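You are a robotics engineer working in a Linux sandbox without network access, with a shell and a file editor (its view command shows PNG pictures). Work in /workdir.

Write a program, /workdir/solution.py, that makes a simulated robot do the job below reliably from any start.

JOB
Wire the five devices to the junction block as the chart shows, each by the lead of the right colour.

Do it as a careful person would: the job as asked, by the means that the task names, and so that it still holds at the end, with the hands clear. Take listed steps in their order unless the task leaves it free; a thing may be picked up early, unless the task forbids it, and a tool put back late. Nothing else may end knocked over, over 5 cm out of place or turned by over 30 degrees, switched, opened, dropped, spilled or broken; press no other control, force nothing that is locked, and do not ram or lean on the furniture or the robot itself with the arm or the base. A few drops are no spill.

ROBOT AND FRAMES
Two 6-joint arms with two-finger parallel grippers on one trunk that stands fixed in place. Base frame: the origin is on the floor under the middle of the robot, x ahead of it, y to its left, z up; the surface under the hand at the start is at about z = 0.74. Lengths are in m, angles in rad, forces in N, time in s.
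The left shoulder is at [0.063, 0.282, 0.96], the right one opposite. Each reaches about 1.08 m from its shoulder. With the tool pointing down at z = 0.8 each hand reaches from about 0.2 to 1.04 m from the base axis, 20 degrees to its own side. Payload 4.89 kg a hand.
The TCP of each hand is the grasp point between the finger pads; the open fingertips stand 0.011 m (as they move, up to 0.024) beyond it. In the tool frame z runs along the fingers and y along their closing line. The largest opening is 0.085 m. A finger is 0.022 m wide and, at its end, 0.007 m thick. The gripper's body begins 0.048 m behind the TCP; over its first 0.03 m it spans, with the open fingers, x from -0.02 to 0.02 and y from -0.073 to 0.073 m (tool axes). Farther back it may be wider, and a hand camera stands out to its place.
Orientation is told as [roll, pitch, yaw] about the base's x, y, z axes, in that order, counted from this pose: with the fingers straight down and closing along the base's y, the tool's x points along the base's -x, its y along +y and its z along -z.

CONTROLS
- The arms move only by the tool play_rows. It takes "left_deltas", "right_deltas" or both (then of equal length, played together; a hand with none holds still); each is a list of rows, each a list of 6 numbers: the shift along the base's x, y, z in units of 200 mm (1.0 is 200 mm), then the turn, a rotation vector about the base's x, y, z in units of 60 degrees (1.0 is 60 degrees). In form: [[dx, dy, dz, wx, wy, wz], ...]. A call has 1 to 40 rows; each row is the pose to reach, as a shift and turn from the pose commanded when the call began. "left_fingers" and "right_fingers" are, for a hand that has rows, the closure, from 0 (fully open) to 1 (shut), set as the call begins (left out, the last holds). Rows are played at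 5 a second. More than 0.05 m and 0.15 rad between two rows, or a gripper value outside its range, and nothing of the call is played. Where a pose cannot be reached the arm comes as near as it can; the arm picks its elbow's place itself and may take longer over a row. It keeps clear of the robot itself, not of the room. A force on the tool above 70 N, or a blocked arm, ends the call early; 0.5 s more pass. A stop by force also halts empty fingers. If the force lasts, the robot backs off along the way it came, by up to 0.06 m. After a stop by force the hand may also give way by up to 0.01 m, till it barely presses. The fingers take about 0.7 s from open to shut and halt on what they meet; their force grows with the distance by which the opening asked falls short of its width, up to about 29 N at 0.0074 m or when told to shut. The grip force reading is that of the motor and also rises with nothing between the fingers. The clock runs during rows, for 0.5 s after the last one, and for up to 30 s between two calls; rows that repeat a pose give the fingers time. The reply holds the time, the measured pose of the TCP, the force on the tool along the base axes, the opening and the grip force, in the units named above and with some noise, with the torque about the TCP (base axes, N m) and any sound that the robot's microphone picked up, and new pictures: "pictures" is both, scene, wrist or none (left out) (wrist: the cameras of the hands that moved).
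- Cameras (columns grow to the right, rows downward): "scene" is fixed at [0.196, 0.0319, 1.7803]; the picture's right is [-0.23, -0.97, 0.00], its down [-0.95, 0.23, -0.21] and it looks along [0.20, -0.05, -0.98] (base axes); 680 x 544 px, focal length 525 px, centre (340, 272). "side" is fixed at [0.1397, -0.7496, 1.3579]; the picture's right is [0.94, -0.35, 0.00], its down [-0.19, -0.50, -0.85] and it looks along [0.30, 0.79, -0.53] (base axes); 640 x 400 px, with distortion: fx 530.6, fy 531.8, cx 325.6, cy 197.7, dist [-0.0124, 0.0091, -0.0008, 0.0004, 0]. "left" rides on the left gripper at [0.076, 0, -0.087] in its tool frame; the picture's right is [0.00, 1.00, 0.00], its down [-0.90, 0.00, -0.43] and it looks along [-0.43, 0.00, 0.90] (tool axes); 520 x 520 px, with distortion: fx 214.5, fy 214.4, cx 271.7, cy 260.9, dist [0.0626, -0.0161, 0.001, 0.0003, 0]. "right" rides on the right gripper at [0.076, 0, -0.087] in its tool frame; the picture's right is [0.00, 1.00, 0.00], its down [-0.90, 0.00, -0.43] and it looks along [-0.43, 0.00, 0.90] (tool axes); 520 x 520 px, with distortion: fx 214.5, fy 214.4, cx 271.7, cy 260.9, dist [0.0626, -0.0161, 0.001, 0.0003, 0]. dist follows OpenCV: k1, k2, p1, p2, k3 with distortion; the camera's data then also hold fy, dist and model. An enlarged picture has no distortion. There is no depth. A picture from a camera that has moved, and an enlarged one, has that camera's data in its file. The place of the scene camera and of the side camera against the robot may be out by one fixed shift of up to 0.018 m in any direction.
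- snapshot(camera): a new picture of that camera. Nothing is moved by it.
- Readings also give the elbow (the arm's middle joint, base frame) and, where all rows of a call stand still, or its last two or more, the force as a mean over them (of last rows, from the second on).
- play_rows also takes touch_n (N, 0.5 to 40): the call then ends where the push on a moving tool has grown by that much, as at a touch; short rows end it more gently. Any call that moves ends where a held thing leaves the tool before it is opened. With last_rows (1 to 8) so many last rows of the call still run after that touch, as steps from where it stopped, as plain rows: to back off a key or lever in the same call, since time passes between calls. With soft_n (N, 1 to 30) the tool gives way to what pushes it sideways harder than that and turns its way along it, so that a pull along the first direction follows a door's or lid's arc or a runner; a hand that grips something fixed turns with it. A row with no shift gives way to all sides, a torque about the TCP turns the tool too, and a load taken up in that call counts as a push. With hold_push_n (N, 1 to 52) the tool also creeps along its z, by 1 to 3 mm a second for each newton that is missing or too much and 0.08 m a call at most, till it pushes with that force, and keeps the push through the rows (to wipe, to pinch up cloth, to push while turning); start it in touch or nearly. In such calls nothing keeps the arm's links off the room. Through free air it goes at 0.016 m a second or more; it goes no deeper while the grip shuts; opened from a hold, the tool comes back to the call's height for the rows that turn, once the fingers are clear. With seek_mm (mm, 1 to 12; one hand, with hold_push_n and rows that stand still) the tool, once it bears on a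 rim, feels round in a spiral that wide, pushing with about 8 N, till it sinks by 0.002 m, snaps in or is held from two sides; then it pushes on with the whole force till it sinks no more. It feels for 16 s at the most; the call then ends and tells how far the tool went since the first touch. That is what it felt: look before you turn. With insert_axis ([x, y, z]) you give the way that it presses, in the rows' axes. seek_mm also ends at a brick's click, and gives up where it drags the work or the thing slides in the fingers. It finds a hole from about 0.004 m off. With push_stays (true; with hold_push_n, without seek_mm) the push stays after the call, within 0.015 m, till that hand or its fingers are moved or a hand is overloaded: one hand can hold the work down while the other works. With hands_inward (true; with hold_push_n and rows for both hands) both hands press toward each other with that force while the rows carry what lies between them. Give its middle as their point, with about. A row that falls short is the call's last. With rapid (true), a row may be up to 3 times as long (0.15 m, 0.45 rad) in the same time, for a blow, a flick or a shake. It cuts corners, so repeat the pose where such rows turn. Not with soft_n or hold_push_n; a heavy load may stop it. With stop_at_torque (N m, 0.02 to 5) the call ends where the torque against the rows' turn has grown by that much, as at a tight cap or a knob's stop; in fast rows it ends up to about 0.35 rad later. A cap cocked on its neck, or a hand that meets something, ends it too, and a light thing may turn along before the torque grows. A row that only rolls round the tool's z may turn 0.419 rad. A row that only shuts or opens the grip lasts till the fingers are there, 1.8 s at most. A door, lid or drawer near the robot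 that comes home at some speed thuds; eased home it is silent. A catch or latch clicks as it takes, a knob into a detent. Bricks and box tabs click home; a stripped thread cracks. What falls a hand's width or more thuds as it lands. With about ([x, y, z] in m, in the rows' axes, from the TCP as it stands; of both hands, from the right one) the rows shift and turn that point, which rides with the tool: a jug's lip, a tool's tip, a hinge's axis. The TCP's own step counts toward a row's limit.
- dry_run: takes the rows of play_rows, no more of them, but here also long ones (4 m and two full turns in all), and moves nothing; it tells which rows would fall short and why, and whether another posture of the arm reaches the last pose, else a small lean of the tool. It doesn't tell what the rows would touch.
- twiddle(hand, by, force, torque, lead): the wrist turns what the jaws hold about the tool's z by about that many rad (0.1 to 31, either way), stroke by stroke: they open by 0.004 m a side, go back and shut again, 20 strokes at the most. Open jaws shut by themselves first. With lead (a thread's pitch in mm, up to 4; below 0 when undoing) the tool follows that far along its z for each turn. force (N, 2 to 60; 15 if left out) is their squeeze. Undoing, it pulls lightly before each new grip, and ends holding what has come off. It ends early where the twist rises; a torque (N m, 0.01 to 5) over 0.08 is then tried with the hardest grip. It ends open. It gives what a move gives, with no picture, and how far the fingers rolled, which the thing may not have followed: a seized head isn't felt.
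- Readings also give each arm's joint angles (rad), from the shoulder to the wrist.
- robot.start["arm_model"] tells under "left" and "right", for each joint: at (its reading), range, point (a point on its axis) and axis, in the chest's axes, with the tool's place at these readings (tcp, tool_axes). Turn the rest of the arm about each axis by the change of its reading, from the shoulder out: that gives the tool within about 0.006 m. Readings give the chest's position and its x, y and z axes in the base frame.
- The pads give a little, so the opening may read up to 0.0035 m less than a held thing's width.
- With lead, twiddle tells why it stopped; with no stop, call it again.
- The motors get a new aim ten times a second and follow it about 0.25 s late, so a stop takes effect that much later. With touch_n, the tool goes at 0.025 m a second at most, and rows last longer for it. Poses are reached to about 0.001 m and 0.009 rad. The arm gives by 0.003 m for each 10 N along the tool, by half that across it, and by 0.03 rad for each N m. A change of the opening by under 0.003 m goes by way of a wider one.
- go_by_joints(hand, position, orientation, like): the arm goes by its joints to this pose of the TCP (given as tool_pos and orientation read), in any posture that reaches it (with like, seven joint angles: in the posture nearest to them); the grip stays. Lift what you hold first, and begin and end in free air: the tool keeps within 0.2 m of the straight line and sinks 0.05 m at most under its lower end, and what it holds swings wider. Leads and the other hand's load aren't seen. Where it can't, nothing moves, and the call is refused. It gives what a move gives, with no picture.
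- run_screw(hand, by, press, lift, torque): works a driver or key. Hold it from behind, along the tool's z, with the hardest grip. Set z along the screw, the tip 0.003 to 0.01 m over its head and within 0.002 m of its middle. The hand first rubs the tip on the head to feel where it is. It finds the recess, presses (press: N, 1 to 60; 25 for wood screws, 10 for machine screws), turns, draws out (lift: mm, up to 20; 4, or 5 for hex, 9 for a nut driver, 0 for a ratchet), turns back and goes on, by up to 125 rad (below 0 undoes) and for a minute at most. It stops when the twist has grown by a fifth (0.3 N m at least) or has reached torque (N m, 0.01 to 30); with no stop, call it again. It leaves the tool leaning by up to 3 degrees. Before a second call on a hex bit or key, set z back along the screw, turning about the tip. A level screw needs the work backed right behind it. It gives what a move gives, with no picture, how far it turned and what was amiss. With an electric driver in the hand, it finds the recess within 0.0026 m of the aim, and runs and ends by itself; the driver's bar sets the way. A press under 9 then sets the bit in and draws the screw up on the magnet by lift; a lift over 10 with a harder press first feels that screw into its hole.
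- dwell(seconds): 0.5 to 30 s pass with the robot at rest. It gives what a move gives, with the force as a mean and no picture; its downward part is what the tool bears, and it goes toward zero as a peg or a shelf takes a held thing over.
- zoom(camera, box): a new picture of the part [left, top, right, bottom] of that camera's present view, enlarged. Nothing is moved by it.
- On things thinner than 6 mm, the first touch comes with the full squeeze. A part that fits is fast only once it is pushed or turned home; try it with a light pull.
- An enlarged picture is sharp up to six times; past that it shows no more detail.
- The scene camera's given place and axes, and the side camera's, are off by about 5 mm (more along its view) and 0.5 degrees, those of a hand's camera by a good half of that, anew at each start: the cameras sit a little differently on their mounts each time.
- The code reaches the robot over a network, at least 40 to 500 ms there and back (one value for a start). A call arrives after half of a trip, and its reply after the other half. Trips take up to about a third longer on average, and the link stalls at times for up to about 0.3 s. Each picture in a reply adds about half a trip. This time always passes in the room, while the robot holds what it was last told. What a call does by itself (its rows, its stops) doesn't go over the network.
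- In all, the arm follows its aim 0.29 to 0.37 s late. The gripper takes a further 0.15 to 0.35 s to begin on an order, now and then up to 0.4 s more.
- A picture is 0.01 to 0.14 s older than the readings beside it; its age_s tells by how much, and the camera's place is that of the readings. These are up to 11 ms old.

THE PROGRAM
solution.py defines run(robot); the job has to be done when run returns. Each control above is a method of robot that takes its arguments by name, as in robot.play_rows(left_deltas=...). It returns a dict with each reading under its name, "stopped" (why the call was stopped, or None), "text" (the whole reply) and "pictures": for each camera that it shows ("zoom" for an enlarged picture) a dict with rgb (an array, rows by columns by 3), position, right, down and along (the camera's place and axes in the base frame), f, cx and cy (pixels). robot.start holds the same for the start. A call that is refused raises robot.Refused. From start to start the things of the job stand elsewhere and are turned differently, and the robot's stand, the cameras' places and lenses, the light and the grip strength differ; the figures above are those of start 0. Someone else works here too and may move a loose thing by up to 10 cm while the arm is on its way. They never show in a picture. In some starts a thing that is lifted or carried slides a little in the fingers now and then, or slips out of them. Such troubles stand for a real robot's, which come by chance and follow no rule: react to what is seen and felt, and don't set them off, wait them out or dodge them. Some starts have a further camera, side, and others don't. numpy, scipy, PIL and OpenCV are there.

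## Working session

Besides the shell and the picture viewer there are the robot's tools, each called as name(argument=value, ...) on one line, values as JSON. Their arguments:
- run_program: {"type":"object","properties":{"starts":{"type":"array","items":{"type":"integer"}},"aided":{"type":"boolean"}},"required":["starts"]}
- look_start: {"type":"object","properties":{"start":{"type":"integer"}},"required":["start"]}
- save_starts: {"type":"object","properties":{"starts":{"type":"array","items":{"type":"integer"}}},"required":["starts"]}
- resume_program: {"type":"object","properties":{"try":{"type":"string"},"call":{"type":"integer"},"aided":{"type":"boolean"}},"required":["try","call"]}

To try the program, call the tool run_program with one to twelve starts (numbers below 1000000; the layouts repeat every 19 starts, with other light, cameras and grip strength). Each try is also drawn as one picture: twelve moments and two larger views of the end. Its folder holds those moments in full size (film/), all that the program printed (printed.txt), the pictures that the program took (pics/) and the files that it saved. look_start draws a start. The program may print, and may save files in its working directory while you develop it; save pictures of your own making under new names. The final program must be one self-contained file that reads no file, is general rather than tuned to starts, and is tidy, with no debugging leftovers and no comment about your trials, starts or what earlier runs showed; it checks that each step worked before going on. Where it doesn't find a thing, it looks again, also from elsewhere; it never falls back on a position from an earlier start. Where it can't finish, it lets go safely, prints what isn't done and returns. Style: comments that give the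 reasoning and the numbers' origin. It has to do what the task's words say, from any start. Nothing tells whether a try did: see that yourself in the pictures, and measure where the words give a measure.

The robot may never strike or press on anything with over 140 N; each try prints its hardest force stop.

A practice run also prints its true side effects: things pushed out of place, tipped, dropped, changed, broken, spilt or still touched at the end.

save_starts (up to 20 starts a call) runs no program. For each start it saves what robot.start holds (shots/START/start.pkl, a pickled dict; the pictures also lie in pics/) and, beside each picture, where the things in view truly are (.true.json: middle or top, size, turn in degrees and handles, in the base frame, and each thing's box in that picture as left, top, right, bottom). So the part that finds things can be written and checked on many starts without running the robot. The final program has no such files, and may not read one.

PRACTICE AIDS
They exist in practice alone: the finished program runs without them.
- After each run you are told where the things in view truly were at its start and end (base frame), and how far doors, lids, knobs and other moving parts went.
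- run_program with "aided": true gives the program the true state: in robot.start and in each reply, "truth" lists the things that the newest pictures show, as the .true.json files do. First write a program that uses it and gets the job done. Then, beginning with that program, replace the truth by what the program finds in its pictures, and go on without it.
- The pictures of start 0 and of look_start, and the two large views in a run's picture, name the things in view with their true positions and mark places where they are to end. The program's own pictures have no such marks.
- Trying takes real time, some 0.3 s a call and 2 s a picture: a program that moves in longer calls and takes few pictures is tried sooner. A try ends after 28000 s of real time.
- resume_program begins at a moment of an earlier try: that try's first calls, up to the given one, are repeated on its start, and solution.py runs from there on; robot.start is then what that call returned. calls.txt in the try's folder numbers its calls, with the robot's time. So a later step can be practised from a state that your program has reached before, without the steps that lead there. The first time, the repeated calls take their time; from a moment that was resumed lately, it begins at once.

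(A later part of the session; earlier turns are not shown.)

View /workdir/v/a.png

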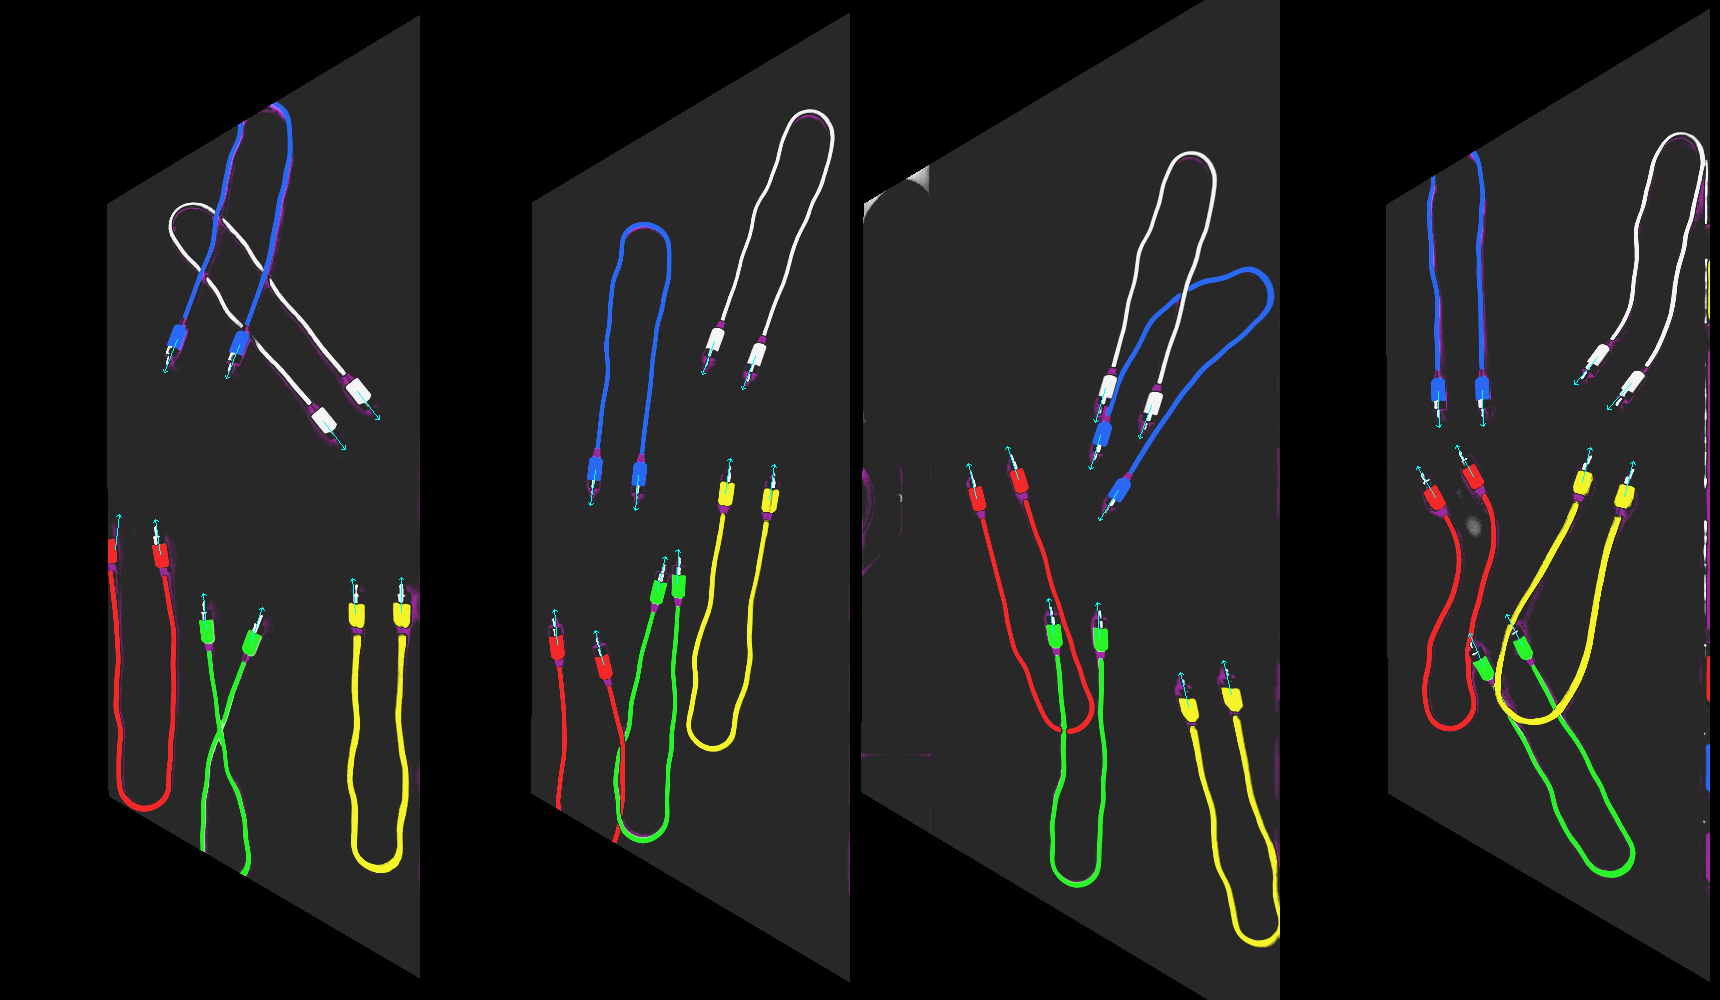

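```bash
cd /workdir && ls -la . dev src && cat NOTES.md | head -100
```

```text
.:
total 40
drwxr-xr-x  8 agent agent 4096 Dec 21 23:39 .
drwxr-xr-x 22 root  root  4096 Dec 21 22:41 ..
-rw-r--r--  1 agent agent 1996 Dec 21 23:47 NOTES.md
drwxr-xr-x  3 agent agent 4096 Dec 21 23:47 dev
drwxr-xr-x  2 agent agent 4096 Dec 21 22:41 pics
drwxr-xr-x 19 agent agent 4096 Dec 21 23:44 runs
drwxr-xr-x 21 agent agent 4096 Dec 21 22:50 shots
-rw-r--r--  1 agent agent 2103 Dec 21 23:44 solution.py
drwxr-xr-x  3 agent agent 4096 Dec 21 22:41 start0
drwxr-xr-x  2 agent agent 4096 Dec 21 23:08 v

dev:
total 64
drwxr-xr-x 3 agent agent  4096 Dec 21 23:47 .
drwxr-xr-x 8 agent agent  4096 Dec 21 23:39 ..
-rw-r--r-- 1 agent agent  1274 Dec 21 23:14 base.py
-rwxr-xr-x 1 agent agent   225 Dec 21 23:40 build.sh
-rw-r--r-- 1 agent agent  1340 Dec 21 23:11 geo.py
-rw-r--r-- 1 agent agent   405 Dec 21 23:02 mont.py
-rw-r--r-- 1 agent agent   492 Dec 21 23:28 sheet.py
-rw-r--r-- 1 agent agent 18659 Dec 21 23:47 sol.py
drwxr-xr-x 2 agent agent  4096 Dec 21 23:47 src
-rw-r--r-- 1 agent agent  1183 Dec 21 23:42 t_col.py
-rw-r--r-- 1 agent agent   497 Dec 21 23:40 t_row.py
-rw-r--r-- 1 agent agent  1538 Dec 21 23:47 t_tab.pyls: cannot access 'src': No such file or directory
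```

```bash
cd /workdir && ls dev/src 2>/dev/null; cat dev/build.sh; for f in $(ls src/*.py dev/src/*.py 2>/dev/null); do echo "=== $f"; cat $f; done
```

```text
10_head.py
20_row.py
30_table.py
#!/bin/bash
# build.sh [debug]: joins the parts into solution.py
cd /workdir/dev; cat src/*.py > sol.py
if [ "$1" = debug ]; then cat sol.py debug.py > ../solution.py; elif [ "$1" = final ]; then cp sol.py ../solution.py; fi
=== dev/src/10_head.py
"""Wire five devices to a junction block, each by the lead that the chart names."""
import cv2
import numpy as np
from scipy import ndimage
from scipy.optimize import least_squares, minimize
from scipy.spatial.transform import Rotation

HANDS = ("left", "right")
UP = np.array([0.0, 0.0, 1.0])
TABLE_Z = 0.74          # the task's figure; refined from the sockets' height

# A plug along its axis, from the middle of its coloured barrel (measured in enlarged pictures).
BOOT_END, BARREL_END, COLLAR_END, PIN_END = -0.021, 0.011, 0.019, 0.029
BARREL_R, BOOT_R, CABLE_R = 0.007, 0.00275, 0.00225

# The sockets, measured the same way: a hole in a flat silver ring on an upright face.
SOCKET_HEIGHT = 0.04
HOLE_R, RING_INNER_R, RING_OUTER_R = 0.003, 0.0098, 0.0126
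PORTS, PORT_PITCH = 8, 0.033


def unit(v):
    return np.asarray(v, float) / np.linalg.norm(v)


def heading(yaw):
    return np.array([np.cos(yaw), np.sin(yaw), 0.0])


def wrap(angle):
    return (angle + np.pi) % (2 * np.pi) - np.pi


def grid(origin, across, down, width, height, res):
    """Points of a plane, one for each pixel of a picture of it."""
    u, v = np.meshgrid(np.arange(width) * res, np.arange(height) * res)
    return origin + u[..., None] * np.asarray(across) + v[..., None] * np.asarray(down)


def peaks(response, spacing, least):
    """Rows and columns of the local maxima above a level, the highest first."""
    top = (response == ndimage.maximum_filter(response, spacing)) & (response > least)
    found = np.argwhere(top)
    return found[np.argsort(-response[top])]


# ------------------------------------------------------------------ pictures

class Picture:
    """An enlarged picture (so without distortion) and its camera.

    mount is the error of the camera's mounting in its own axes: shift, then turn.
    """

    def __init__(self, data, mount=np.zeros(6)):
        self.data = data
        self.rgb = np.asarray(data["rgb"], np.float32)
        self.f = data["f"]
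        self.centre = np.array([data["cx"], data["cy"]])
        self.place(mount)

    def place(self, mount):
        axes = np.array([self.data[key] for key in ("right", "down", "along")], float).T
        self.position = np.asarray(self.data["position"]) + axes @ mount[:3]
        self.axes = axes @ Rotation.from_rotvec(mount[3:]).as_matrix()

    def project(self, points):
        seen = (np.asarray(points) - self.position) @ self.axes
        depth = np.maximum(seen[..., 2:], 1e-3)
        return self.f * seen[..., :2] / depth + self.centre

    def holds(self, points, margin=0):
        pixels = self.project(points)
        size = np.array(self.rgb.shape[1::-1]) - 1
        return ((pixels >= margin) & (pixels <= size - margin)).all(-1)

    def sample(self, points, image=None):
        """The picture's values at an array (rows, columns, 3) of points."""
        pixels = self.project(points).astype(np.float32)
        return cv2.remap(self.rgb if image is None else image, pixels[..., 0], pixels[..., 1],
                         cv2.INTER_LINEAR, borderMode=cv2.BORDER_REPLICATE)

    def onto_level(self, points, z):
        """Where these points appear on the level z."""
        rays = np.asarray(points) - self.position
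        return self.position + rays * (z - self.position[2]) / rays[..., 2:]


def gradient(image, sigma):
    smooth = cv2.GaussianBlur(image, (0, 0), sigma)
    return cv2.Sobel(smooth, -1, 1, 0, scale=1 / 8), cv2.Sobel(smooth, -1, 0, 1, scale=1 / 8)

=== dev/src/20_row.py

# ------------------------------------------------------------------ the row of sockets

def ring_kernels(res):
    """Weights on the circles of a socket's edges, with the doubled angle of their normals."""
    n = int(np.ceil(0.015 / res))
    v, u = np.mgrid[-n:n + 1, -n:n + 1] * res
    radius, angle = np.hypot(u, v), np.arctan2(v, u)
    blur = max(0.0004, 0.7 * res)
    weight = sum(np.exp(-0.5 * ((radius - r) / blur) ** 2) * share
                 for r, share in ((HOLE_R, 2.0), (RING_INNER_R, 1.0), (RING_OUTER_R, 1.0)))
    weight /= weight.sum()
    return [(weight * f(2 * angle)).astype(np.float32) for f in (np.cos, np.sin)]


def ring_response(face, res):
    """How well the edges round each pixel of a face's picture run along a socket's circles.

    Only an edge's direction counts, not which side is brighter: the silver ring is lighter than
    the block but darker than the yellow housing. The result is about 1 for a perfect ring.
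    """
    gx, gy = gradient(np.log(face + 12), max(0.7, 0.0003 / res))
    along, across = (gx * gx - gy * gy).sum(-1), (2 * gx * gy).sum(-1)
    strength = np.hypot(along, across) + (40 * res) ** 2      # grain stays under 4 % a mm
    cos_kernel, sin_kernel = ring_kernels(res)
    return (cv2.filter2D(along / strength, -1, cos_kernel)
            + cv2.filter2D(across / strength, -1, sin_kernel))


def face_picture(picture, centre, left, half_width, half_height, res):
    """The upright plane through centre, seen from the front; and the point of each pixel."""
    n, m = int(half_width / res), int(half_height / res)
    points = grid(centre + res * (n * left + m * UP), -left, -UP, 2 * n + 1, 2 * m + 1, res)
    return picture.sample(points), points


def measure_ring(picture, guess, left, reach):
    """The middle of the socket within reach of guess, on guess's plane; None if there is none."""
    res = 0.0002
    face, points = face_picture(picture, guess, left, 0.015 + reach, 0.015 + reach, res)
    if not picture.holds(guess + 0.014 * np.array([left, -left, UP, -UP])).all():
        return None
    edge = int(0.015 / res)
    response = ring_response(face, res)[edge:-edge, edge:-edge]
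    v, u = np.unravel_index(response.argmax(), response.shape)
    if response[v, u] < 0.35 or min(u, v) == 0 or max(u, v) == len(response) - 1:
        return None
    top = np.clip(response - 0.85 * response[v, u], 0, None)
    return np.tensordot(top / top.sum(), points[edge:-edge, edge:-edge], 2)


def find_ports(pictures):
    """The block's eight ports, from left to right, in pictures taken from one place; or None.

    Upright planes are swept over the table at the sockets' height. Eight rings at even steps are
    the block, and their known pitch then gives their distance from the camera.
    """
    res, left = 0.001, np.array([0.0, 1.0, 0.0])
    depths = np.arange(0.42, 0.85, 0.003)
    response = np.zeros((len(depths), 1001), np.float32)
    places = np.zeros(response.shape + (3,))
    for row, x in enumerate(depths):
        for picture in pictures:
            centre = np.array([x, 0.0, TABLE_Z + SOCKET_HEIGHT])
            face, points = face_picture(picture, centre, left, 0.5005, 0.0165, res)
            places[row] = points[16]
            rings = ring_response(face, res)[16] * picture.holds(points[16], 12)
            response[row] = np.maximum(response[row], rings)
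    found = peaks(response, (5, 9), 0.2)[:40]
    spots, scores = places[tuple(found.T)], response[tuple(found.T)]
    best, ports = 0.0, None
    for first in spots:
        for last in spots:
            pitch = np.linalg.norm(last - first) / (PORTS - 1)
            if first[1] < last[1] or abs(pitch / PORT_PITCH - 1) > 0.15:
                continue
            row = np.linspace(first, last, PORTS)
            off = np.linalg.norm(row[:, None] - spots, axis=2)
            score = scores[off.argmin(1)].sum()
            if (off.min(1) < 0.004).all() and score > best:
                eye = pictures[0].position
                best, ports = score, eye + (row - eye) * PORT_PITCH / pitch
    return ports


def find_device_sockets(pictures, ports):
    """The five best rings in line with the ports and beside the block, from left to right."""
    res, left = 0.0005, unit(ports[0] - ports[-1])
    best = 0
    for picture in pictures:
        face, points = face_picture(picture, ports.mean(0), left, 0.55, 0.022, res)
        middle = len(face) // 2
        points = points[middle]
        rings = ring_response(face, res)[middle - 8:middle + 9].max(0)
        best = np.maximum(best, rings * picture.holds(points, 12))
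    best[np.abs((points - ports.mean(0)) @ left) < (PORTS + 1) / 2 * PORT_PITCH] = 0
    found = peaks(best, int(0.08 / res), 0.25)[:5, 0]
    return points[np.sort(found)]


def fit_sockets(sightings, guesses):
    """The sockets' places and each hand camera's mounting error, fitted to all sightings.

    A sighting is (hand, picture, socket's number, pixel). Seen from several sides, a socket fixes
    both its own place and the camera's, which is off by some 3 mm and 0.3 degrees.
    """
    spread = np.tile([0.003] * 3 + [0.005] * 3, 2)

    def split(values):
        return dict(zip(HANDS, values[:12].reshape(2, 6))), values[12:].reshape(-1, 3)

    def misses(values):
        mounts, sockets = split(values)
        for hand, picture in {(hand, picture) for hand, picture, _, _ in sightings}:
            picture.place(mounts[hand])
        return np.array([(picture.project(sockets[k]) - pixel) / picture.f
                         * np.linalg.norm(sockets[k] - picture.position)
                         for _, picture, k, pixel in sightings])

    def residuals(values):
        sockets = split(values)[1]
        off = sockets - sockets.mean(0)
        along = unit((off[0] - off[-1]) * [1, 1, 0])
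        off_line = off - np.outer(off @ along, along)
        return np.concatenate([misses(values).ravel() / 0.00015, values[:12] / spread,
                               off_line.ravel() / 0.0003, (sockets - guesses).ravel() / 0.05])

    fit = least_squares(residuals, np.concatenate([np.zeros(12), np.ravel(guesses)]),
                        loss="soft_l1", x_scale=0.001)
    return *split(fit.x), np.median(np.linalg.norm(misses(fit.x), axis=1))


class Row:
    """The sockets from left to right, and the room that the block and the devices take."""

    def __init__(self, sockets, first_port):
        self.sockets = sockets
        self.ports = list(range(first_port, first_port + PORTS))
        self.devices = [k for k in range(len(sockets)) if k not in self.ports]
        self.centre = sockets[self.ports].mean(0)
        self.left = unit((sockets[0] - sockets[-1]) * [1, 1, 0])
        self.inward = np.cross(self.left, UP)
        self.yaw = np.arctan2(self.inward[1], self.inward[0])
        self.table = self.centre[2] - SOCKET_HEIGHT
        self.filled = {}                                # socket's number: colour of its plug

    def local(self, points):
        """Depth behind the sockets' face, distance to the left of the block's middle, height."""
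        axes = np.array([self.inward, self.left, UP]).T
        return (np.asarray(points) - self.centre + SOCKET_HEIGHT * UP) @ axes

    def point(self, depth, left, height):
        return self.centre + depth * self.inward + left * self.left + (height - SOCKET_HEIGHT) * UP

    def seat(self, k):
        """Where the middle of a plug's barrel is when it is home in socket k."""
        return self.sockets[k] - COLLAR_END * self.inward

    def clearance(self, points, but=None):
        """The least distance of the points from the row, the chart and the plugs that are in.

        Sizes are from pictures; every device counts as wide and as tall as the beacon.
        """
        along = self.local(self.sockets)[:, 1]
        boxes = [((0, -0.137, 0), (0.08, 0.137, 0.073)),
                 ((0.08, -0.6, 0), (0.5, 0.6, 0.165)), ((0.14, -0.6, 0), (0.5, 0.6, 0.27))]
        boxes += [((0, along[k] - 0.034, 0), (0.08, along[k] + 0.034, 0.165)) for k in self.devices]
        boxes += [((-0.055, along[k] - 0.007, 0.03), (0, along[k] + 0.007, 0.047))
                  for k in self.filled if k != but]
        low, high = np.array(boxes, float).transpose(1, 0, 2)
        points = self.local(points).reshape(-1, 1, 3)
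        points = points[points[:, 0, 0] > -0.1]
        outside = np.maximum(np.maximum(low - points, points - high), 0)
        return np.linalg.norm(outside, axis=2).min(initial=0.045)

=== dev/src/30_table.py

# ------------------------------------------------------------------ the leads on the table

# Each lead's tint against the table: log of red/green and of blue/green, less the table's own.
# Taking the table off removes the light's strength and the camera's colour cast.
TINTS = {"yellow": (0.04, -1.2), "blue": (-0.55, 0.7), "red": (0.9, 0.04),
         "green": (-0.84, -0.29), "white": (-0.13, 0.15)}


def ramp(values, low, high):
    return np.clip((values - low) / (high - low), 0, 1)


def tint(logs):
    return logs[..., [0, 2]] - logs[..., 1:2]


def colour_shares(logs):
    """For each lead, how far (0 to 1) each pixel has its colour; logs are taken against the table."""
    shares = {}
    for colour, own in TINTS.items():
        size = np.hypot(*own)
        along = tint(logs) @ unit(own)
        aside = np.abs(tint(logs) @ unit([own[1], -own[0]]))
        if colour == "white":       # 0.8 lighter than the table, but with hardly a tint
            share = (ramp(logs[..., 1], 0.2, 0.5) * ramp(along, 0.02, 0.1)
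                     * ramp(np.hypot(along - size, aside), 0.3, 0.2))
        else:
            share = ramp(along / size, 0.3, 0.55) * ramp(aside / np.maximum(along, 0.1), 0.7, 0.4)
        shares[colour] = share.astype(np.float32)
    return shares


def disc(radius):
    size = 2 * int(round(radius)) + 1
    return cv2.getStructuringElement(cv2.MORPH_ELLIPSE, (size, size))


def patch(along, aside, radius):
    """Points (along, aside, up) on the upper side of a cylinder."""
    return np.array([(s, t, np.sqrt(max(radius ** 2 - t * t, 0))) for s in along for t in aside])


class Plug:
    def __init__(self, colour, centre, yaw, score=0.0):
        self.colour, self.centre, self.yaw, self.score = colour, centre, wrap(yaw), score
        self.axis = heading(yaw)
        self.side = np.cross(UP, self.axis)

    def points(self, local):
        return self.centre + np.asarray(local) @ np.array([self.axis, self.side, UP])


class TableView:
    """A plan of a part of the table, from pictures taken at one place, and the plugs on it."""

    # What a plug looks like: (mask, points, weight). The boot and the cable tell rear from front.
    LOOK = (("own", patch(np.linspace(-0.009, 0.009, 7), np.linspace(-0.0055, 0.0055, 5), BARREL_R), 1.0),
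            ("own", patch(np.linspace(-0.008, 0.008, 5), (-0.0095, 0.0095), 0), -0.3),
            ("own", patch((0.0135, 0.016), (-0.005, -0.003, 0.003, 0.005), BARREL_R), -0.2),
            ("dark", patch((-0.019, -0.017, -0.015), (-0.0015, 0, 0.0015), 0.0035), 0.4),
            ("own", patch((-0.029, -0.026, -0.0235), (0,), 0), 0.2))

    def __init__(self, pictures, row, low, high, res):
        self.pictures, self.row, self.res = pictures, row, res
        self.origin = np.array([low[0], low[1], row.table + 0.004])
        width, height = ((np.asarray(high) - low)[:2] / res).astype(int)
        points = grid(self.origin, (1, 0, 0), (0, 1, 0), width, height, res)
        self.rgb = np.zeros((height, width, 3), np.float32)
        self.seen = np.zeros((height, width), bool)
        for picture in pictures:
            held = picture.holds(points, 1)
            self.rgb[held] = picture.sample(points)[held]
            self.seen |= held
        self.seen &= row.local(points)[..., 0] < 0
        logs = np.log(self.rgb + 8) - np.log(self.bare_table() + 8)
        logs[~self.seen] = 0
        self.shares = colour_shares(logs)
        self.dark = (ramp(-logs.max(-1), 0.2, 0.55) * ramp(tint(logs) @ unit(TINTS["white"]), -0.05, 0.05)
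                     ).astype(np.float32)
        self.plugs = [plug for colour in TINTS for plug in self.find_plugs(colour)]

    def bare_table(self):
        """The table without the leads: a median over 5 cm, which follows the arms' shadows."""
        filled = self.rgb.astype(np.uint8)
        filled[~self.seen] = np.median(filled[self.seen], 0) if self.seen.any() else 0
        small = cv2.resize(filled, None, fx=self.res / 0.002, fy=self.res / 0.002,
                           interpolation=cv2.INTER_AREA)
        return cv2.resize(cv2.medianBlur(small, 25), filled.shape[1::-1]).astype(np.float32)

    def pixels(self, points):
        return (self.pictures[0].onto_level(points, self.origin[2]) - self.origin)[..., :2] / self.res

    def at(self, mask, points):
        pixels = np.moveaxis(self.pixels(points), -1, 0)
        return ndimage.map_coordinates(mask, pixels[::-1], np.float32, order=1)

    def likeness(self, colour, centres, yaws):
        """How well a plug fits at each of these places; 1.6 at the most."""
        cos, sin = np.cos(yaws)[:, None], np.sin(yaws)[:, None]
        total = 0
        for mask, local, weight in self.LOOK:
            s, t, up = local.T
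            points = centres[:, None] + np.stack([s * cos - t * sin, s * sin + t * cos, up + 0 * cos], -1)
            total += weight * self.at(self.dark if mask == "dark" else self.shares[colour], points).mean(1)
        return total

    def find_plugs(self, colour):
        """The plugs of this colour that lie on the table, two at the most."""
        kernel = disc(0.0055 / self.res).astype(np.float32)
        thick = cv2.filter2D(self.shares[colour], -1, kernel / kernel.sum())
        fits = []
        for v, u in peaks(cv2.GaussianBlur(thick, (0, 0), 0.001 / self.res), int(0.007 / self.res), 0.55)[:12]:
            spot = self.origin + self.res * np.array([u, v, 0])
            spot = self.pictures[0].onto_level(spot, self.row.table + 0.011) - 0.004 * UP
            best = np.array([0.0, 0.0, 0.0])
            for reach, step, turn, turn_step in ((0.008, 0.002, np.pi, 0.17), (0.002, 0.0005, 0.2, 0.04)):
                shifts, turns = np.arange(-reach, 1.01 * reach, step), np.arange(-turn, turn, turn_step)
                tries = best + np.stack(np.meshgrid(shifts, shifts, turns), -1).reshape(-1, 3)
                scores = self.likeness(colour, spot + tries * [1, 1, 0], tries[:, 2])
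                best = tries[scores > scores.max() - 0.01]
                best = best[np.abs(wrap(best[:, 2] - best[0, 2])) < 0.5].mean(0)
            fits.append(Plug(colour, spot + best * [1, 1, 0], best[2], scores.max()))
        plugs = []
        taken = [self.pictures[0].onto_level(self.row.seat(k), self.row.table + BARREL_R)
                 for k, own in self.row.filled.items() if own == colour]
        for plug in sorted(fits, key=lambda fit: -fit.score):
            if plug.score > 0.8 and all(np.linalg.norm(plug.centre - other) > 0.012 for other in taken):
                plugs.append(plug)
                taken.append(plug.centre)
        return plugs[:2 - list(self.row.filled.values()).count(colour)]
```

```bash
cd /workdir; cat solution.py; for f in base.py geo.py sheet.py t_row.py t_col.py t_tab.py mont.py; do echo "=== $f"; cat dev/$f; done; ls runs runs/008_start19 runs/008_start19/pics
```

```text
import numpy as np, cv2, pickle, time
from scipy.spatial.transform import Rotation as Rot
R0=np.diag([-1.,1,-1])
def attitude(yaw,lean,roll=0): return Rot.from_euler('xyz',[roll,-lean,yaw])
class Arm:
    def __init__(s,robot,h):
        s.robot=robot;s.h=h;s.r=robot.start;s.sync()
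    def sync(s):
        s.p=np.array(s.r[s.h+'_tool_pos']);s.R=Rot.from_euler('xyz',s.r[s.h+'_orientation'])
    def show(s,tag=''):
        r=s.r;h=s.h
        extra=[l for l in r['text'].split('\n') if not l.startswith(('left','right','chest','clock'))]
        print(tag,r['clock'],h,r[h+'_tool_pos'],r[h+'_orientation'],'F',r[h+'_wrist_force'],'T',r[h+'_torque'],'w',r[h+'_grip_width'],r[h+'_grip_force'],r['stopped'],extra)
    def move(s,p,R=None,step=0.035,turn=0.12,rest=1,fingers=None,tag='',**kw):
        R=s.R if R is None else R
        d=np.array(p)-s.p;w=(R*s.R.inv()).as_rotvec()
        n=int(max(np.linalg.norm(d)/step,np.linalg.norm(w)/turn))+1
        rows=[list(d*k/n/0.2)+list(w*k/n/(np.pi/3)) for k in range(1,n+1)]
        rows+=[rows[-1]]*rest
        if fingers is not None: kw[s.h+'_fingers']=fingers
        s.r=s.robot.play_rows(**{s.h+'_deltas':rows},**kw)
        s.p=np.array(p,float);s.R=R
        if s.r['stopped']: s.sync()
        s.show(tag);return s.r
def run(robot):
    L=Arm(robot,'left');ex=np.array([1.,0,0])
    for rows in ([[0,0,0.5,0,0,0]],[[0,0,0.5,0,0,0],[2,-3,0.5,0,0,0]],[[-1.8,0,0,0,0,0]]):
        r=robot.dry_run(left_deltas=rows); print({k:v for k,v in r.items() if k!='truth'})
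    p0=L.p+[0.009,0.0012,0.0008]
    L.move(p0+[0,0.002,0.002],step=0.004,rest=2)
    L.move(L.p,rest=8,hold_push_n=8,insert_axis=[1,0,0],tag='push only')
    L.sync();L.move(p0+[0,0.002,0.002],step=0.004,rest=2)
    L.move(L.p,rest=8,hold_push_n=16,seek_mm=5,insert_axis=[1,0,0],tag='seek')
    print([k for k in L.r if not k.startswith(('left','right'))])
    L.sync();L.move(L.p,rest=2,tag='still')
    print([t['centre'] for t in robot.zoom(camera='left',box=[220,235,325,340])['truth'] if 'yellow plug' in t['name']])
    for k in range(12):
        r=L.move(L.p-0.001*ex,rest=1)
=== base.py
import numpy as np, cv2, pickle, time
from scipy.spatial.transform import Rotation as Rot
R0=np.diag([-1.,1,-1])
def attitude(yaw,lean,roll=0): return Rot.from_euler('xyz',[roll,-lean,yaw])
class Arm:
    def __init__(s,robot,h):
        s.robot=robot;s.h=h;s.r=robot.start;s.sync()
    def sync(s):
        s.p=np.array(s.r[s.h+'_tool_pos']);s.R=Rot.from_euler('xyz',s.r[s.h+'_orientation'])
    def show(s,tag=''):
        r=s.r;h=s.h
        extra=[l for l in r['text'].split('\n') if not l.startswith(('left','right','chest','clock'))]
        print(tag,r['clock'],h,r[h+'_tool_pos'],r[h+'_orientation'],'F',r[h+'_wrist_force'],'T',r[h+'_torque'],'w',r[h+'_grip_width'],r[h+'_grip_force'],r['stopped'],extra)
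    def move(s,p,R=None,step=0.035,turn=0.12,rest=1,fingers=None,tag='',**kw):
        R=s.R if R is None else R
        d=np.array(p)-s.p;w=(R*s.R.inv()).as_rotvec()
        n=int(max(np.linalg.norm(d)/step,np.linalg.norm(w)/turn))+1
        rows=[list(d*k/n/0.2)+list(w*k/n/(np.pi/3)) for k in range(1,n+1)]
        rows+=[rows[-1]]*rest
        if fingers is not None: kw[s.h+'_fingers']=fingers
        s.r=s.robot.play_rows(**{s.h+'_deltas':rows},**kw)
        s.p=np.array(p,float);s.R=R
        if s.r['stopped']: s.sync()
        s.show(tag);return s.r
=== geo.py
import json, numpy as np, cv2, glob, pickle
from PIL import Image
from mont import mont
def load(f):
    p=json.load(open(f.replace('.png','.json')))
    p={k:(np.array(v) if isinstance(v,list) else v) for k,v in p.items()}
    p['rgb']=np.array(Image.open(f).convert('RGB')); return p
def proj(p,X):
    X=np.asarray(X,float); d=X-p['position']
    x=d@p['right']/(d@p['along']); y=d@p['down']/(d@p['along'])
    if 'dist' in p and p['dist'] is not None:
        k1,k2,p1,p2,k3=p['dist']; r2=x*x+y*y; s=1+k1*r2+k2*r2**2+k3*r2**3
        x,y=x*s+2*p1*x*y+p2*(r2+2*x*x), y*s+p1*(r2+2*y*y)+2*p2*x*y
    return np.stack([p['f']*x+p['cx'],p.get('fy',p['f'])*y+p['cy']],-1)
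def rect(p,O,U,V,w,h,res):
    u,v=np.meshgrid(np.arange(w)*res,np.arange(h)*res)
    X=np.array(O)+u[...,None]*np.array(U)+v[...,None]*np.array(V)
    q=proj(p,X).astype(np.float32)
    return cv2.remap(p['rgb'],q[...,0],q[...,1],cv2.INTER_CUBIC)
def ray(p,uv):
    K=np.array([[p['f'],0,p['cx']],[0,p.get('fy',p['f']),p['cy']],[0,0,1]])
    n=cv2.undistortPoints(np.array(uv,float).reshape(-1,1,2),K,p.get('dist'))[0,0]
    d=n[0]*p['right']+n[1]*p['down']+p['along']; return d/np.linalg.norm(d)
def tri(obs):
    A=np.zeros((3,3));b=np.zeros(3)
    for p,uv in obs:
        d=ray(p,uv);M=np.eye(3)-np.outer(d,d);A+=M;b+=M@p['position']
    return np.linalg.solve(A,b)
=== sheet.py
import sys,glob
from geo import *
d=sys.argv[1]; sel=sys.argv[2:]
fs=sorted(glob.glob(f'../runs/{d}*/pics/*.png'))
fs=[f for f in fs if not f.split('/')[-1].startswith('000')]
if sel:
    lo,hi=int(sel[0]),int(sel[1]); fs=[f for f in fs if lo<=int(f.split('/')[-1].split('_')[0])<=hi]
ims=[]
for f in fs:
    im=Image.open(f).convert('RGB'); im.thumbnail((440,440)); im=np.array(im)
    cv2.putText(im,f.split('/')[-1][:-4],(4,16),0,0.55,(0,255,0),1); ims.append(im)
mont(ims,4,'../v/a.png')
=== t_row.py
from geo import *
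import sol,time
np.set_printoptions(precision=4,suppress=True,linewidth=200)
for s in range(19,29):
    fs=sorted(glob.glob(f'../runs/008_start{s}/pics/*zoom.png'))
    ps=[sol.Picture(load(f)) for f in fs[2:]]
    t=time.time();P=sol.find_ports(ps);t=time.time()-t
    if P is None: print(s,None);continue
    D,sc=sol.find_device_sockets(ps,P)
    l=sol.unit(P[0]-P[-1])
    print(s,round(t,1),P.mean(0),round(np.degrees(np.arctan2(-l[0],l[1])),1),(D-P.mean(0))@l,sc.round(2))
=== t_col.py
from geo import *
import sol,re,ast
np.set_printoptions(precision=2,suppress=True,linewidth=200)
def truth(s):
    T={}
    for f in glob.glob(f'../shots/{s%19}/pics/*.true.json'):
        for t in json.load(open(f))['things']:
            if 'plug' in t['name']: T[tuple(t['centre'])]=t['name'].split()[0]
    return T
if __name__=='__main__':
  out={}
  for s in range(19,29):
    fs=sorted(glob.glob(f'../runs/008_start{s}/pics/*zoom.png'))
    for p in [sol.Picture(load(f)) for f in fs[:2]]:
        for c,n in truth(s).items():
            c=np.array(c)
            if not p.holds(c,25): continue
            X=sol.grid(c-[0.03,0.03,0],[1,0,0],[0,1,0],61,61,0.001)
            I=np.log(p.sample(X)+8); bg=np.median(I.reshape(-1,3),0)
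            D=cv2.blur(I-bg,(7,7))[22:39,22:39].reshape(-1,3)
            sc={'red':D[:,0]-D[:,1],'green':D[:,1]-D[:,0],'blue':D[:,2]-D[:,0],'yellow':D[:,1]-D[:,2],'white':D.sum(1)}[n]
            out.setdefault(n,[]).append(D[sc.argmax()]); out.setdefault('bg',[]).append(bg)
  for n,v in out.items():
    v=np.array(v); F=np.c_[v[:,1],v[:,0]-v[:,1],v[:,2]-v[:,1]]
    print(n,len(v),'G,R-G,B-G mean',F.mean(0),'min',F.min(0),'max',F.max(0))
=== t_tab.py
from geo import *
import sol,time,sys
from t_col import truth
np.set_printoptions(precision=4,suppress=True,linewidth=200)
OFF=np.array([0.3695,0.2795,0.1895]+list(0.033*(3.5-np.arange(8)))+[-0.2005,-0.3005])
def mkrow(x,y): return sol.Row(np.array([[x,y+o,0.78] for o in OFF]),3)
COL=dict(yellow=(255,255,0),blue=(0,80,255),red=(255,0,0),green=(0,255,0),white=(255,255,255))
def draw(V):
    m=np.zeros_like(V.rgb)+40*V.seen[...,None]
    for c,s in V.shares.items(): m+=s[...,None]*np.array(COL[c])*0.8
    m+=V.dark[...,None]*np.array([120,0,120])
    m=np.clip(m,0,255).astype(np.uint8)
    for p in V.plugs:
        q=V.pixels(p.points([[0,0,0],[0.035,0,0]])).round().astype(int)
        cv2.arrowedLine(m,tuple(q[0]),tuple(q[1]),(0,255,255),1)
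    return m
if __name__=='__main__':
  R=[(0.6125,-0.0612),(0.5556,-0.0068),(0.5629,-0.0141),(0.5573,-0.0084),(0.5543,-0.0064),(0.5629,-0.01),(0.6598,-0.0127),(0.657,-0.008),(0.5632,-0.0116),(0.6064,-0.1145)]
  ims=[]
  for s,r in zip(range(19,29),R):
    fs=sorted(glob.glob(f'../runs/008_start{s}/pics/*zoom.png'))
    ps=[sol.Picture(load(f)) for f in fs[:2]]
    t=time.time();V=sol.TableView(ps,mkrow(*r),[r[0]-0.42,-0.5],[r[0]+0.01,0.5],0.001);t=time.time()-t
    T=truth(s);out=[]
    for p in V.plugs:
        e=min(np.linalg.norm(p.centre+0.004*p.axis-c) for c,n in T.items() if n==p.colour)
        out.append(f'{p.colour[0]}{p.score:.2f}/{e*1000:.0f}')
    print(s,round(t,1),len(V.plugs),' '.join(out)); ims.append(draw(V))
  mont([ims[k] for k in (1,3,7,8)],4,'../v/a.png')
=== mont.py
import pickle, numpy as np, sys
from PIL import Image
def mont(ims, cols, path):
    h=max(i.shape[0] for i in ims); w=max(i.shape[1] for i in ims)
    rows=(len(ims)+cols-1)//cols
    M=np.zeros((rows*h,cols*w,3),np.uint8)
    for k,i in enumerate(ims):
        if i.ndim==2: i=np.stack([i]*3,-1)
        M[k//cols*h:k//cols*h+i.shape[0],k%cols*w:k%cols*w+i.shape[1]]=i
    Image.fromarray(M).save(path)
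runs:
002_start0
003_start0
004_start3
005_start0
006_start0
007_start0
008_start19
008_start20
008_start21
008_start22
008_start23
008_start24
008_start25
008_start26
008_start27
008_start28
009_start0

runs/008_start19:
calls.txt
film
film.png
pics
printed.txt
solution.py

runs/008_start19/pics:
000_left.json
000_left.png
000_right.json
000_right.png
000_scene.json
000_scene.png
000_side.json
000_side.png
003_zoom.json
003_zoom.png
004_zoom.json
004_zoom.png
007_zoom.json
007_zoom.png
008_zoom.json
008_zoom.png
```

View /workdir/start0/pics/000_scene.png

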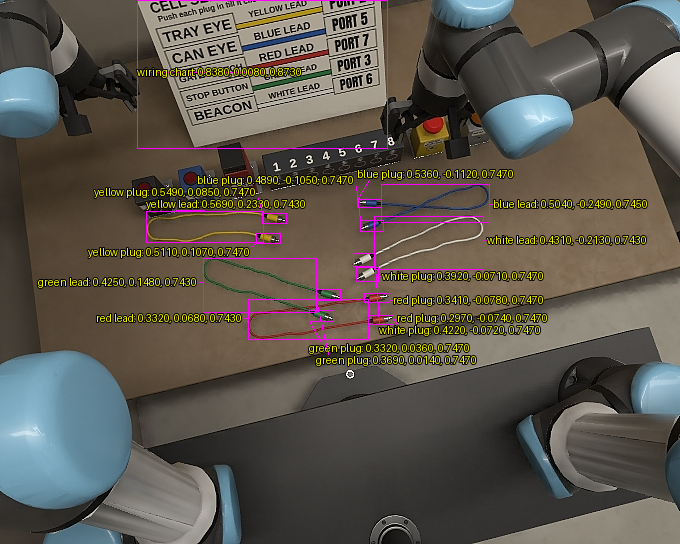

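View /workdir/start0/pics/000_side.png

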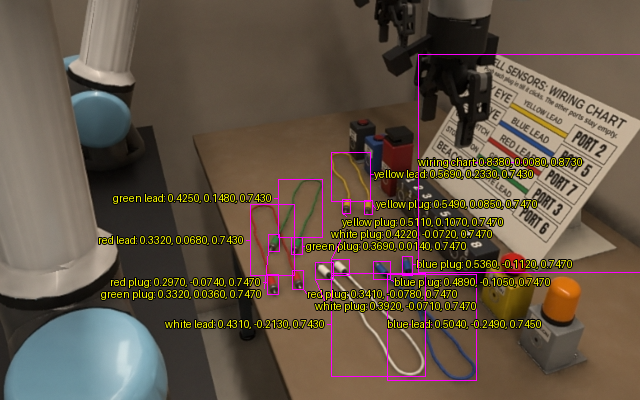

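```bash
cd /workdir && cat runs/008_start19/calls.txt | cut -c1-200; for f in runs/008_start19/pics/*zoom.json runs/008_start19/pics/000_left.json runs/008_start20/pics/000_left.json; do cat $f; echo; done; python3 -c "
from PIL import Image;import glob
for f in sorted(glob.glob('runs/00[5-9]_start0/pics/*zoom.png'))[:30]+glob.glob('runs/008_start19/pics/*zoom.png'): print(f,Image.open(f).size)"; grep -h zoom runs/00[5-9]_start0/calls.txt | cut -c1-150 | head -30
```

```text
1 2.3 s play_rows
2 4.7 s play_rows
3 4.9 s zoom
4 5.2 s zoom
5 7.8 s play_rows
6 8.0 s zoom
7 8.2 s zoom
{"position": [0.3098, -0.0022, 1.1271], "right": [0.0038, 1.0, -0.0004], "down": [0.8317, -0.0029, 0.5553], "along": [0.5553, -0.0025, -0.8317], "f": 444.7, "cx": 479.4, "cy": 439.1, "age_s": 0.053}
{"position": [0.3098, -0.0023, 1.1271], "right": [0.0039, 1.0, -0.0004], "down": [0.8317, -0.003, 0.5553], "along": [0.5552, -0.0025, -0.8317], "f": 444.6, "cx": 47.6, "cy": 439.1, "age_s": 0.033}
{"position": [0.3033, 0.0005, 0.9654], "right": [0.002, 1.0, 0.0037], "down": [0.3205, -0.0041, 0.9473], "along": [0.9473, -0.0007, -0.3205], "f": 409.9, "cx": 497.5, "cy": 370.0, "age_s": 0.057}
{"position": [0.3034, 0.0005, 0.9655], "right": [0.002, 1.0, 0.0038], "down": [0.3206, -0.0042, 0.9473], "along": [0.9473, -0.0007, -0.3206], "f": 410.1, "cx": 64.8, "cy": 370.1, "age_s": 0.047}
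{"position": [0.4826, 0.2424, 1.1652], "right": [0.0003, 1.0, -0.001], "down": [0.9031, 0.0002, 0.4294], "along": [0.4294, -0.001, -0.9031], "f": 214.5, "cx": 271.7, "cy": 260.9, "fy": 214.4, "dist": [0.0626, -0.0161, 0.001, 0.0003, 0], "model": "radial", "age_s": 0.037}
{"position": [0.4802, 0.2269, 1.164], "right": [-0.0004, 1.0, -0.0002], "down": [0.9025, 0.0005, 0.4308], "along": [0.4308, -0.0001, -0.9025], "f": 214.5, "cx": 271.7, "cy": 260.9, "fy": 214.4, "dist": [0.0626, -0.0161, 0.001, 0.0003, 0], "model": "radial", "age_s": 0.113}
runs/005_start0/pics/005_zoom.png (520, 520)
runs/005_start0/pics/011_zoom.png (520, 520)
runs/005_start0/pics/014_zoom.png (520, 520)
runs/005_start0/pics/017_zoom.png (520, 520)
runs/005_start0/pics/018_zoom.png (640, 397)
runs/005_start0/pics/022_zoom.png (520, 520)
runs/006_start0/pics/025_zoom.png (520, 520)
runs/006_start0/pics/031_zoom.png (520, 520)
runs/006_start0/pics/037_zoom.png (520, 520)
runs/006_start0/pics/042_zoom.png (640, 397)
runs/006_start0/pics/053_zoom.png (640, 397)
runs/007_start0/pics/051_zoom.png (520, 520)
runs/007_start0/pics/052_zoom.png (640, 397)
runs/007_start0/pics/074_zoom.png (640, 397)
runs/009_start0/pics/030_zoom.png (520, 520)
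runs/008_start19/pics/004_zoom.png (520, 520)
runs/008_start19/pics/008_zoom.png (520, 520)
runs/008_start19/pics/007_zoom.png (520, 520)
runs/008_start19/pics/003_zoom.png (520, 520)
4 9.2 s zoom
9 16.6 s zoom
11 18.4 s zoom
14 26.0 s zoom
15 26.2 s zoom
18 31.6 s zoom
4 9.1 s zoom
9 16.5 s zoom
11 18.3 s zoom
19 32.9 s zoom
24 38.3 s zoom
29 43.8 s zoom
33 47.9 s zoom
42 59.4 s zoom
4 9.2 s zoom
9 16.6 s zoom
11 18.4 s zoom
39 59.3 s zoom
40 59.5 s zoom
57 82.1 s zoom
4 9.2 s zoom
9 16.6 s zoom
11 18.4 s zoom
22 38.7 s zoom
```

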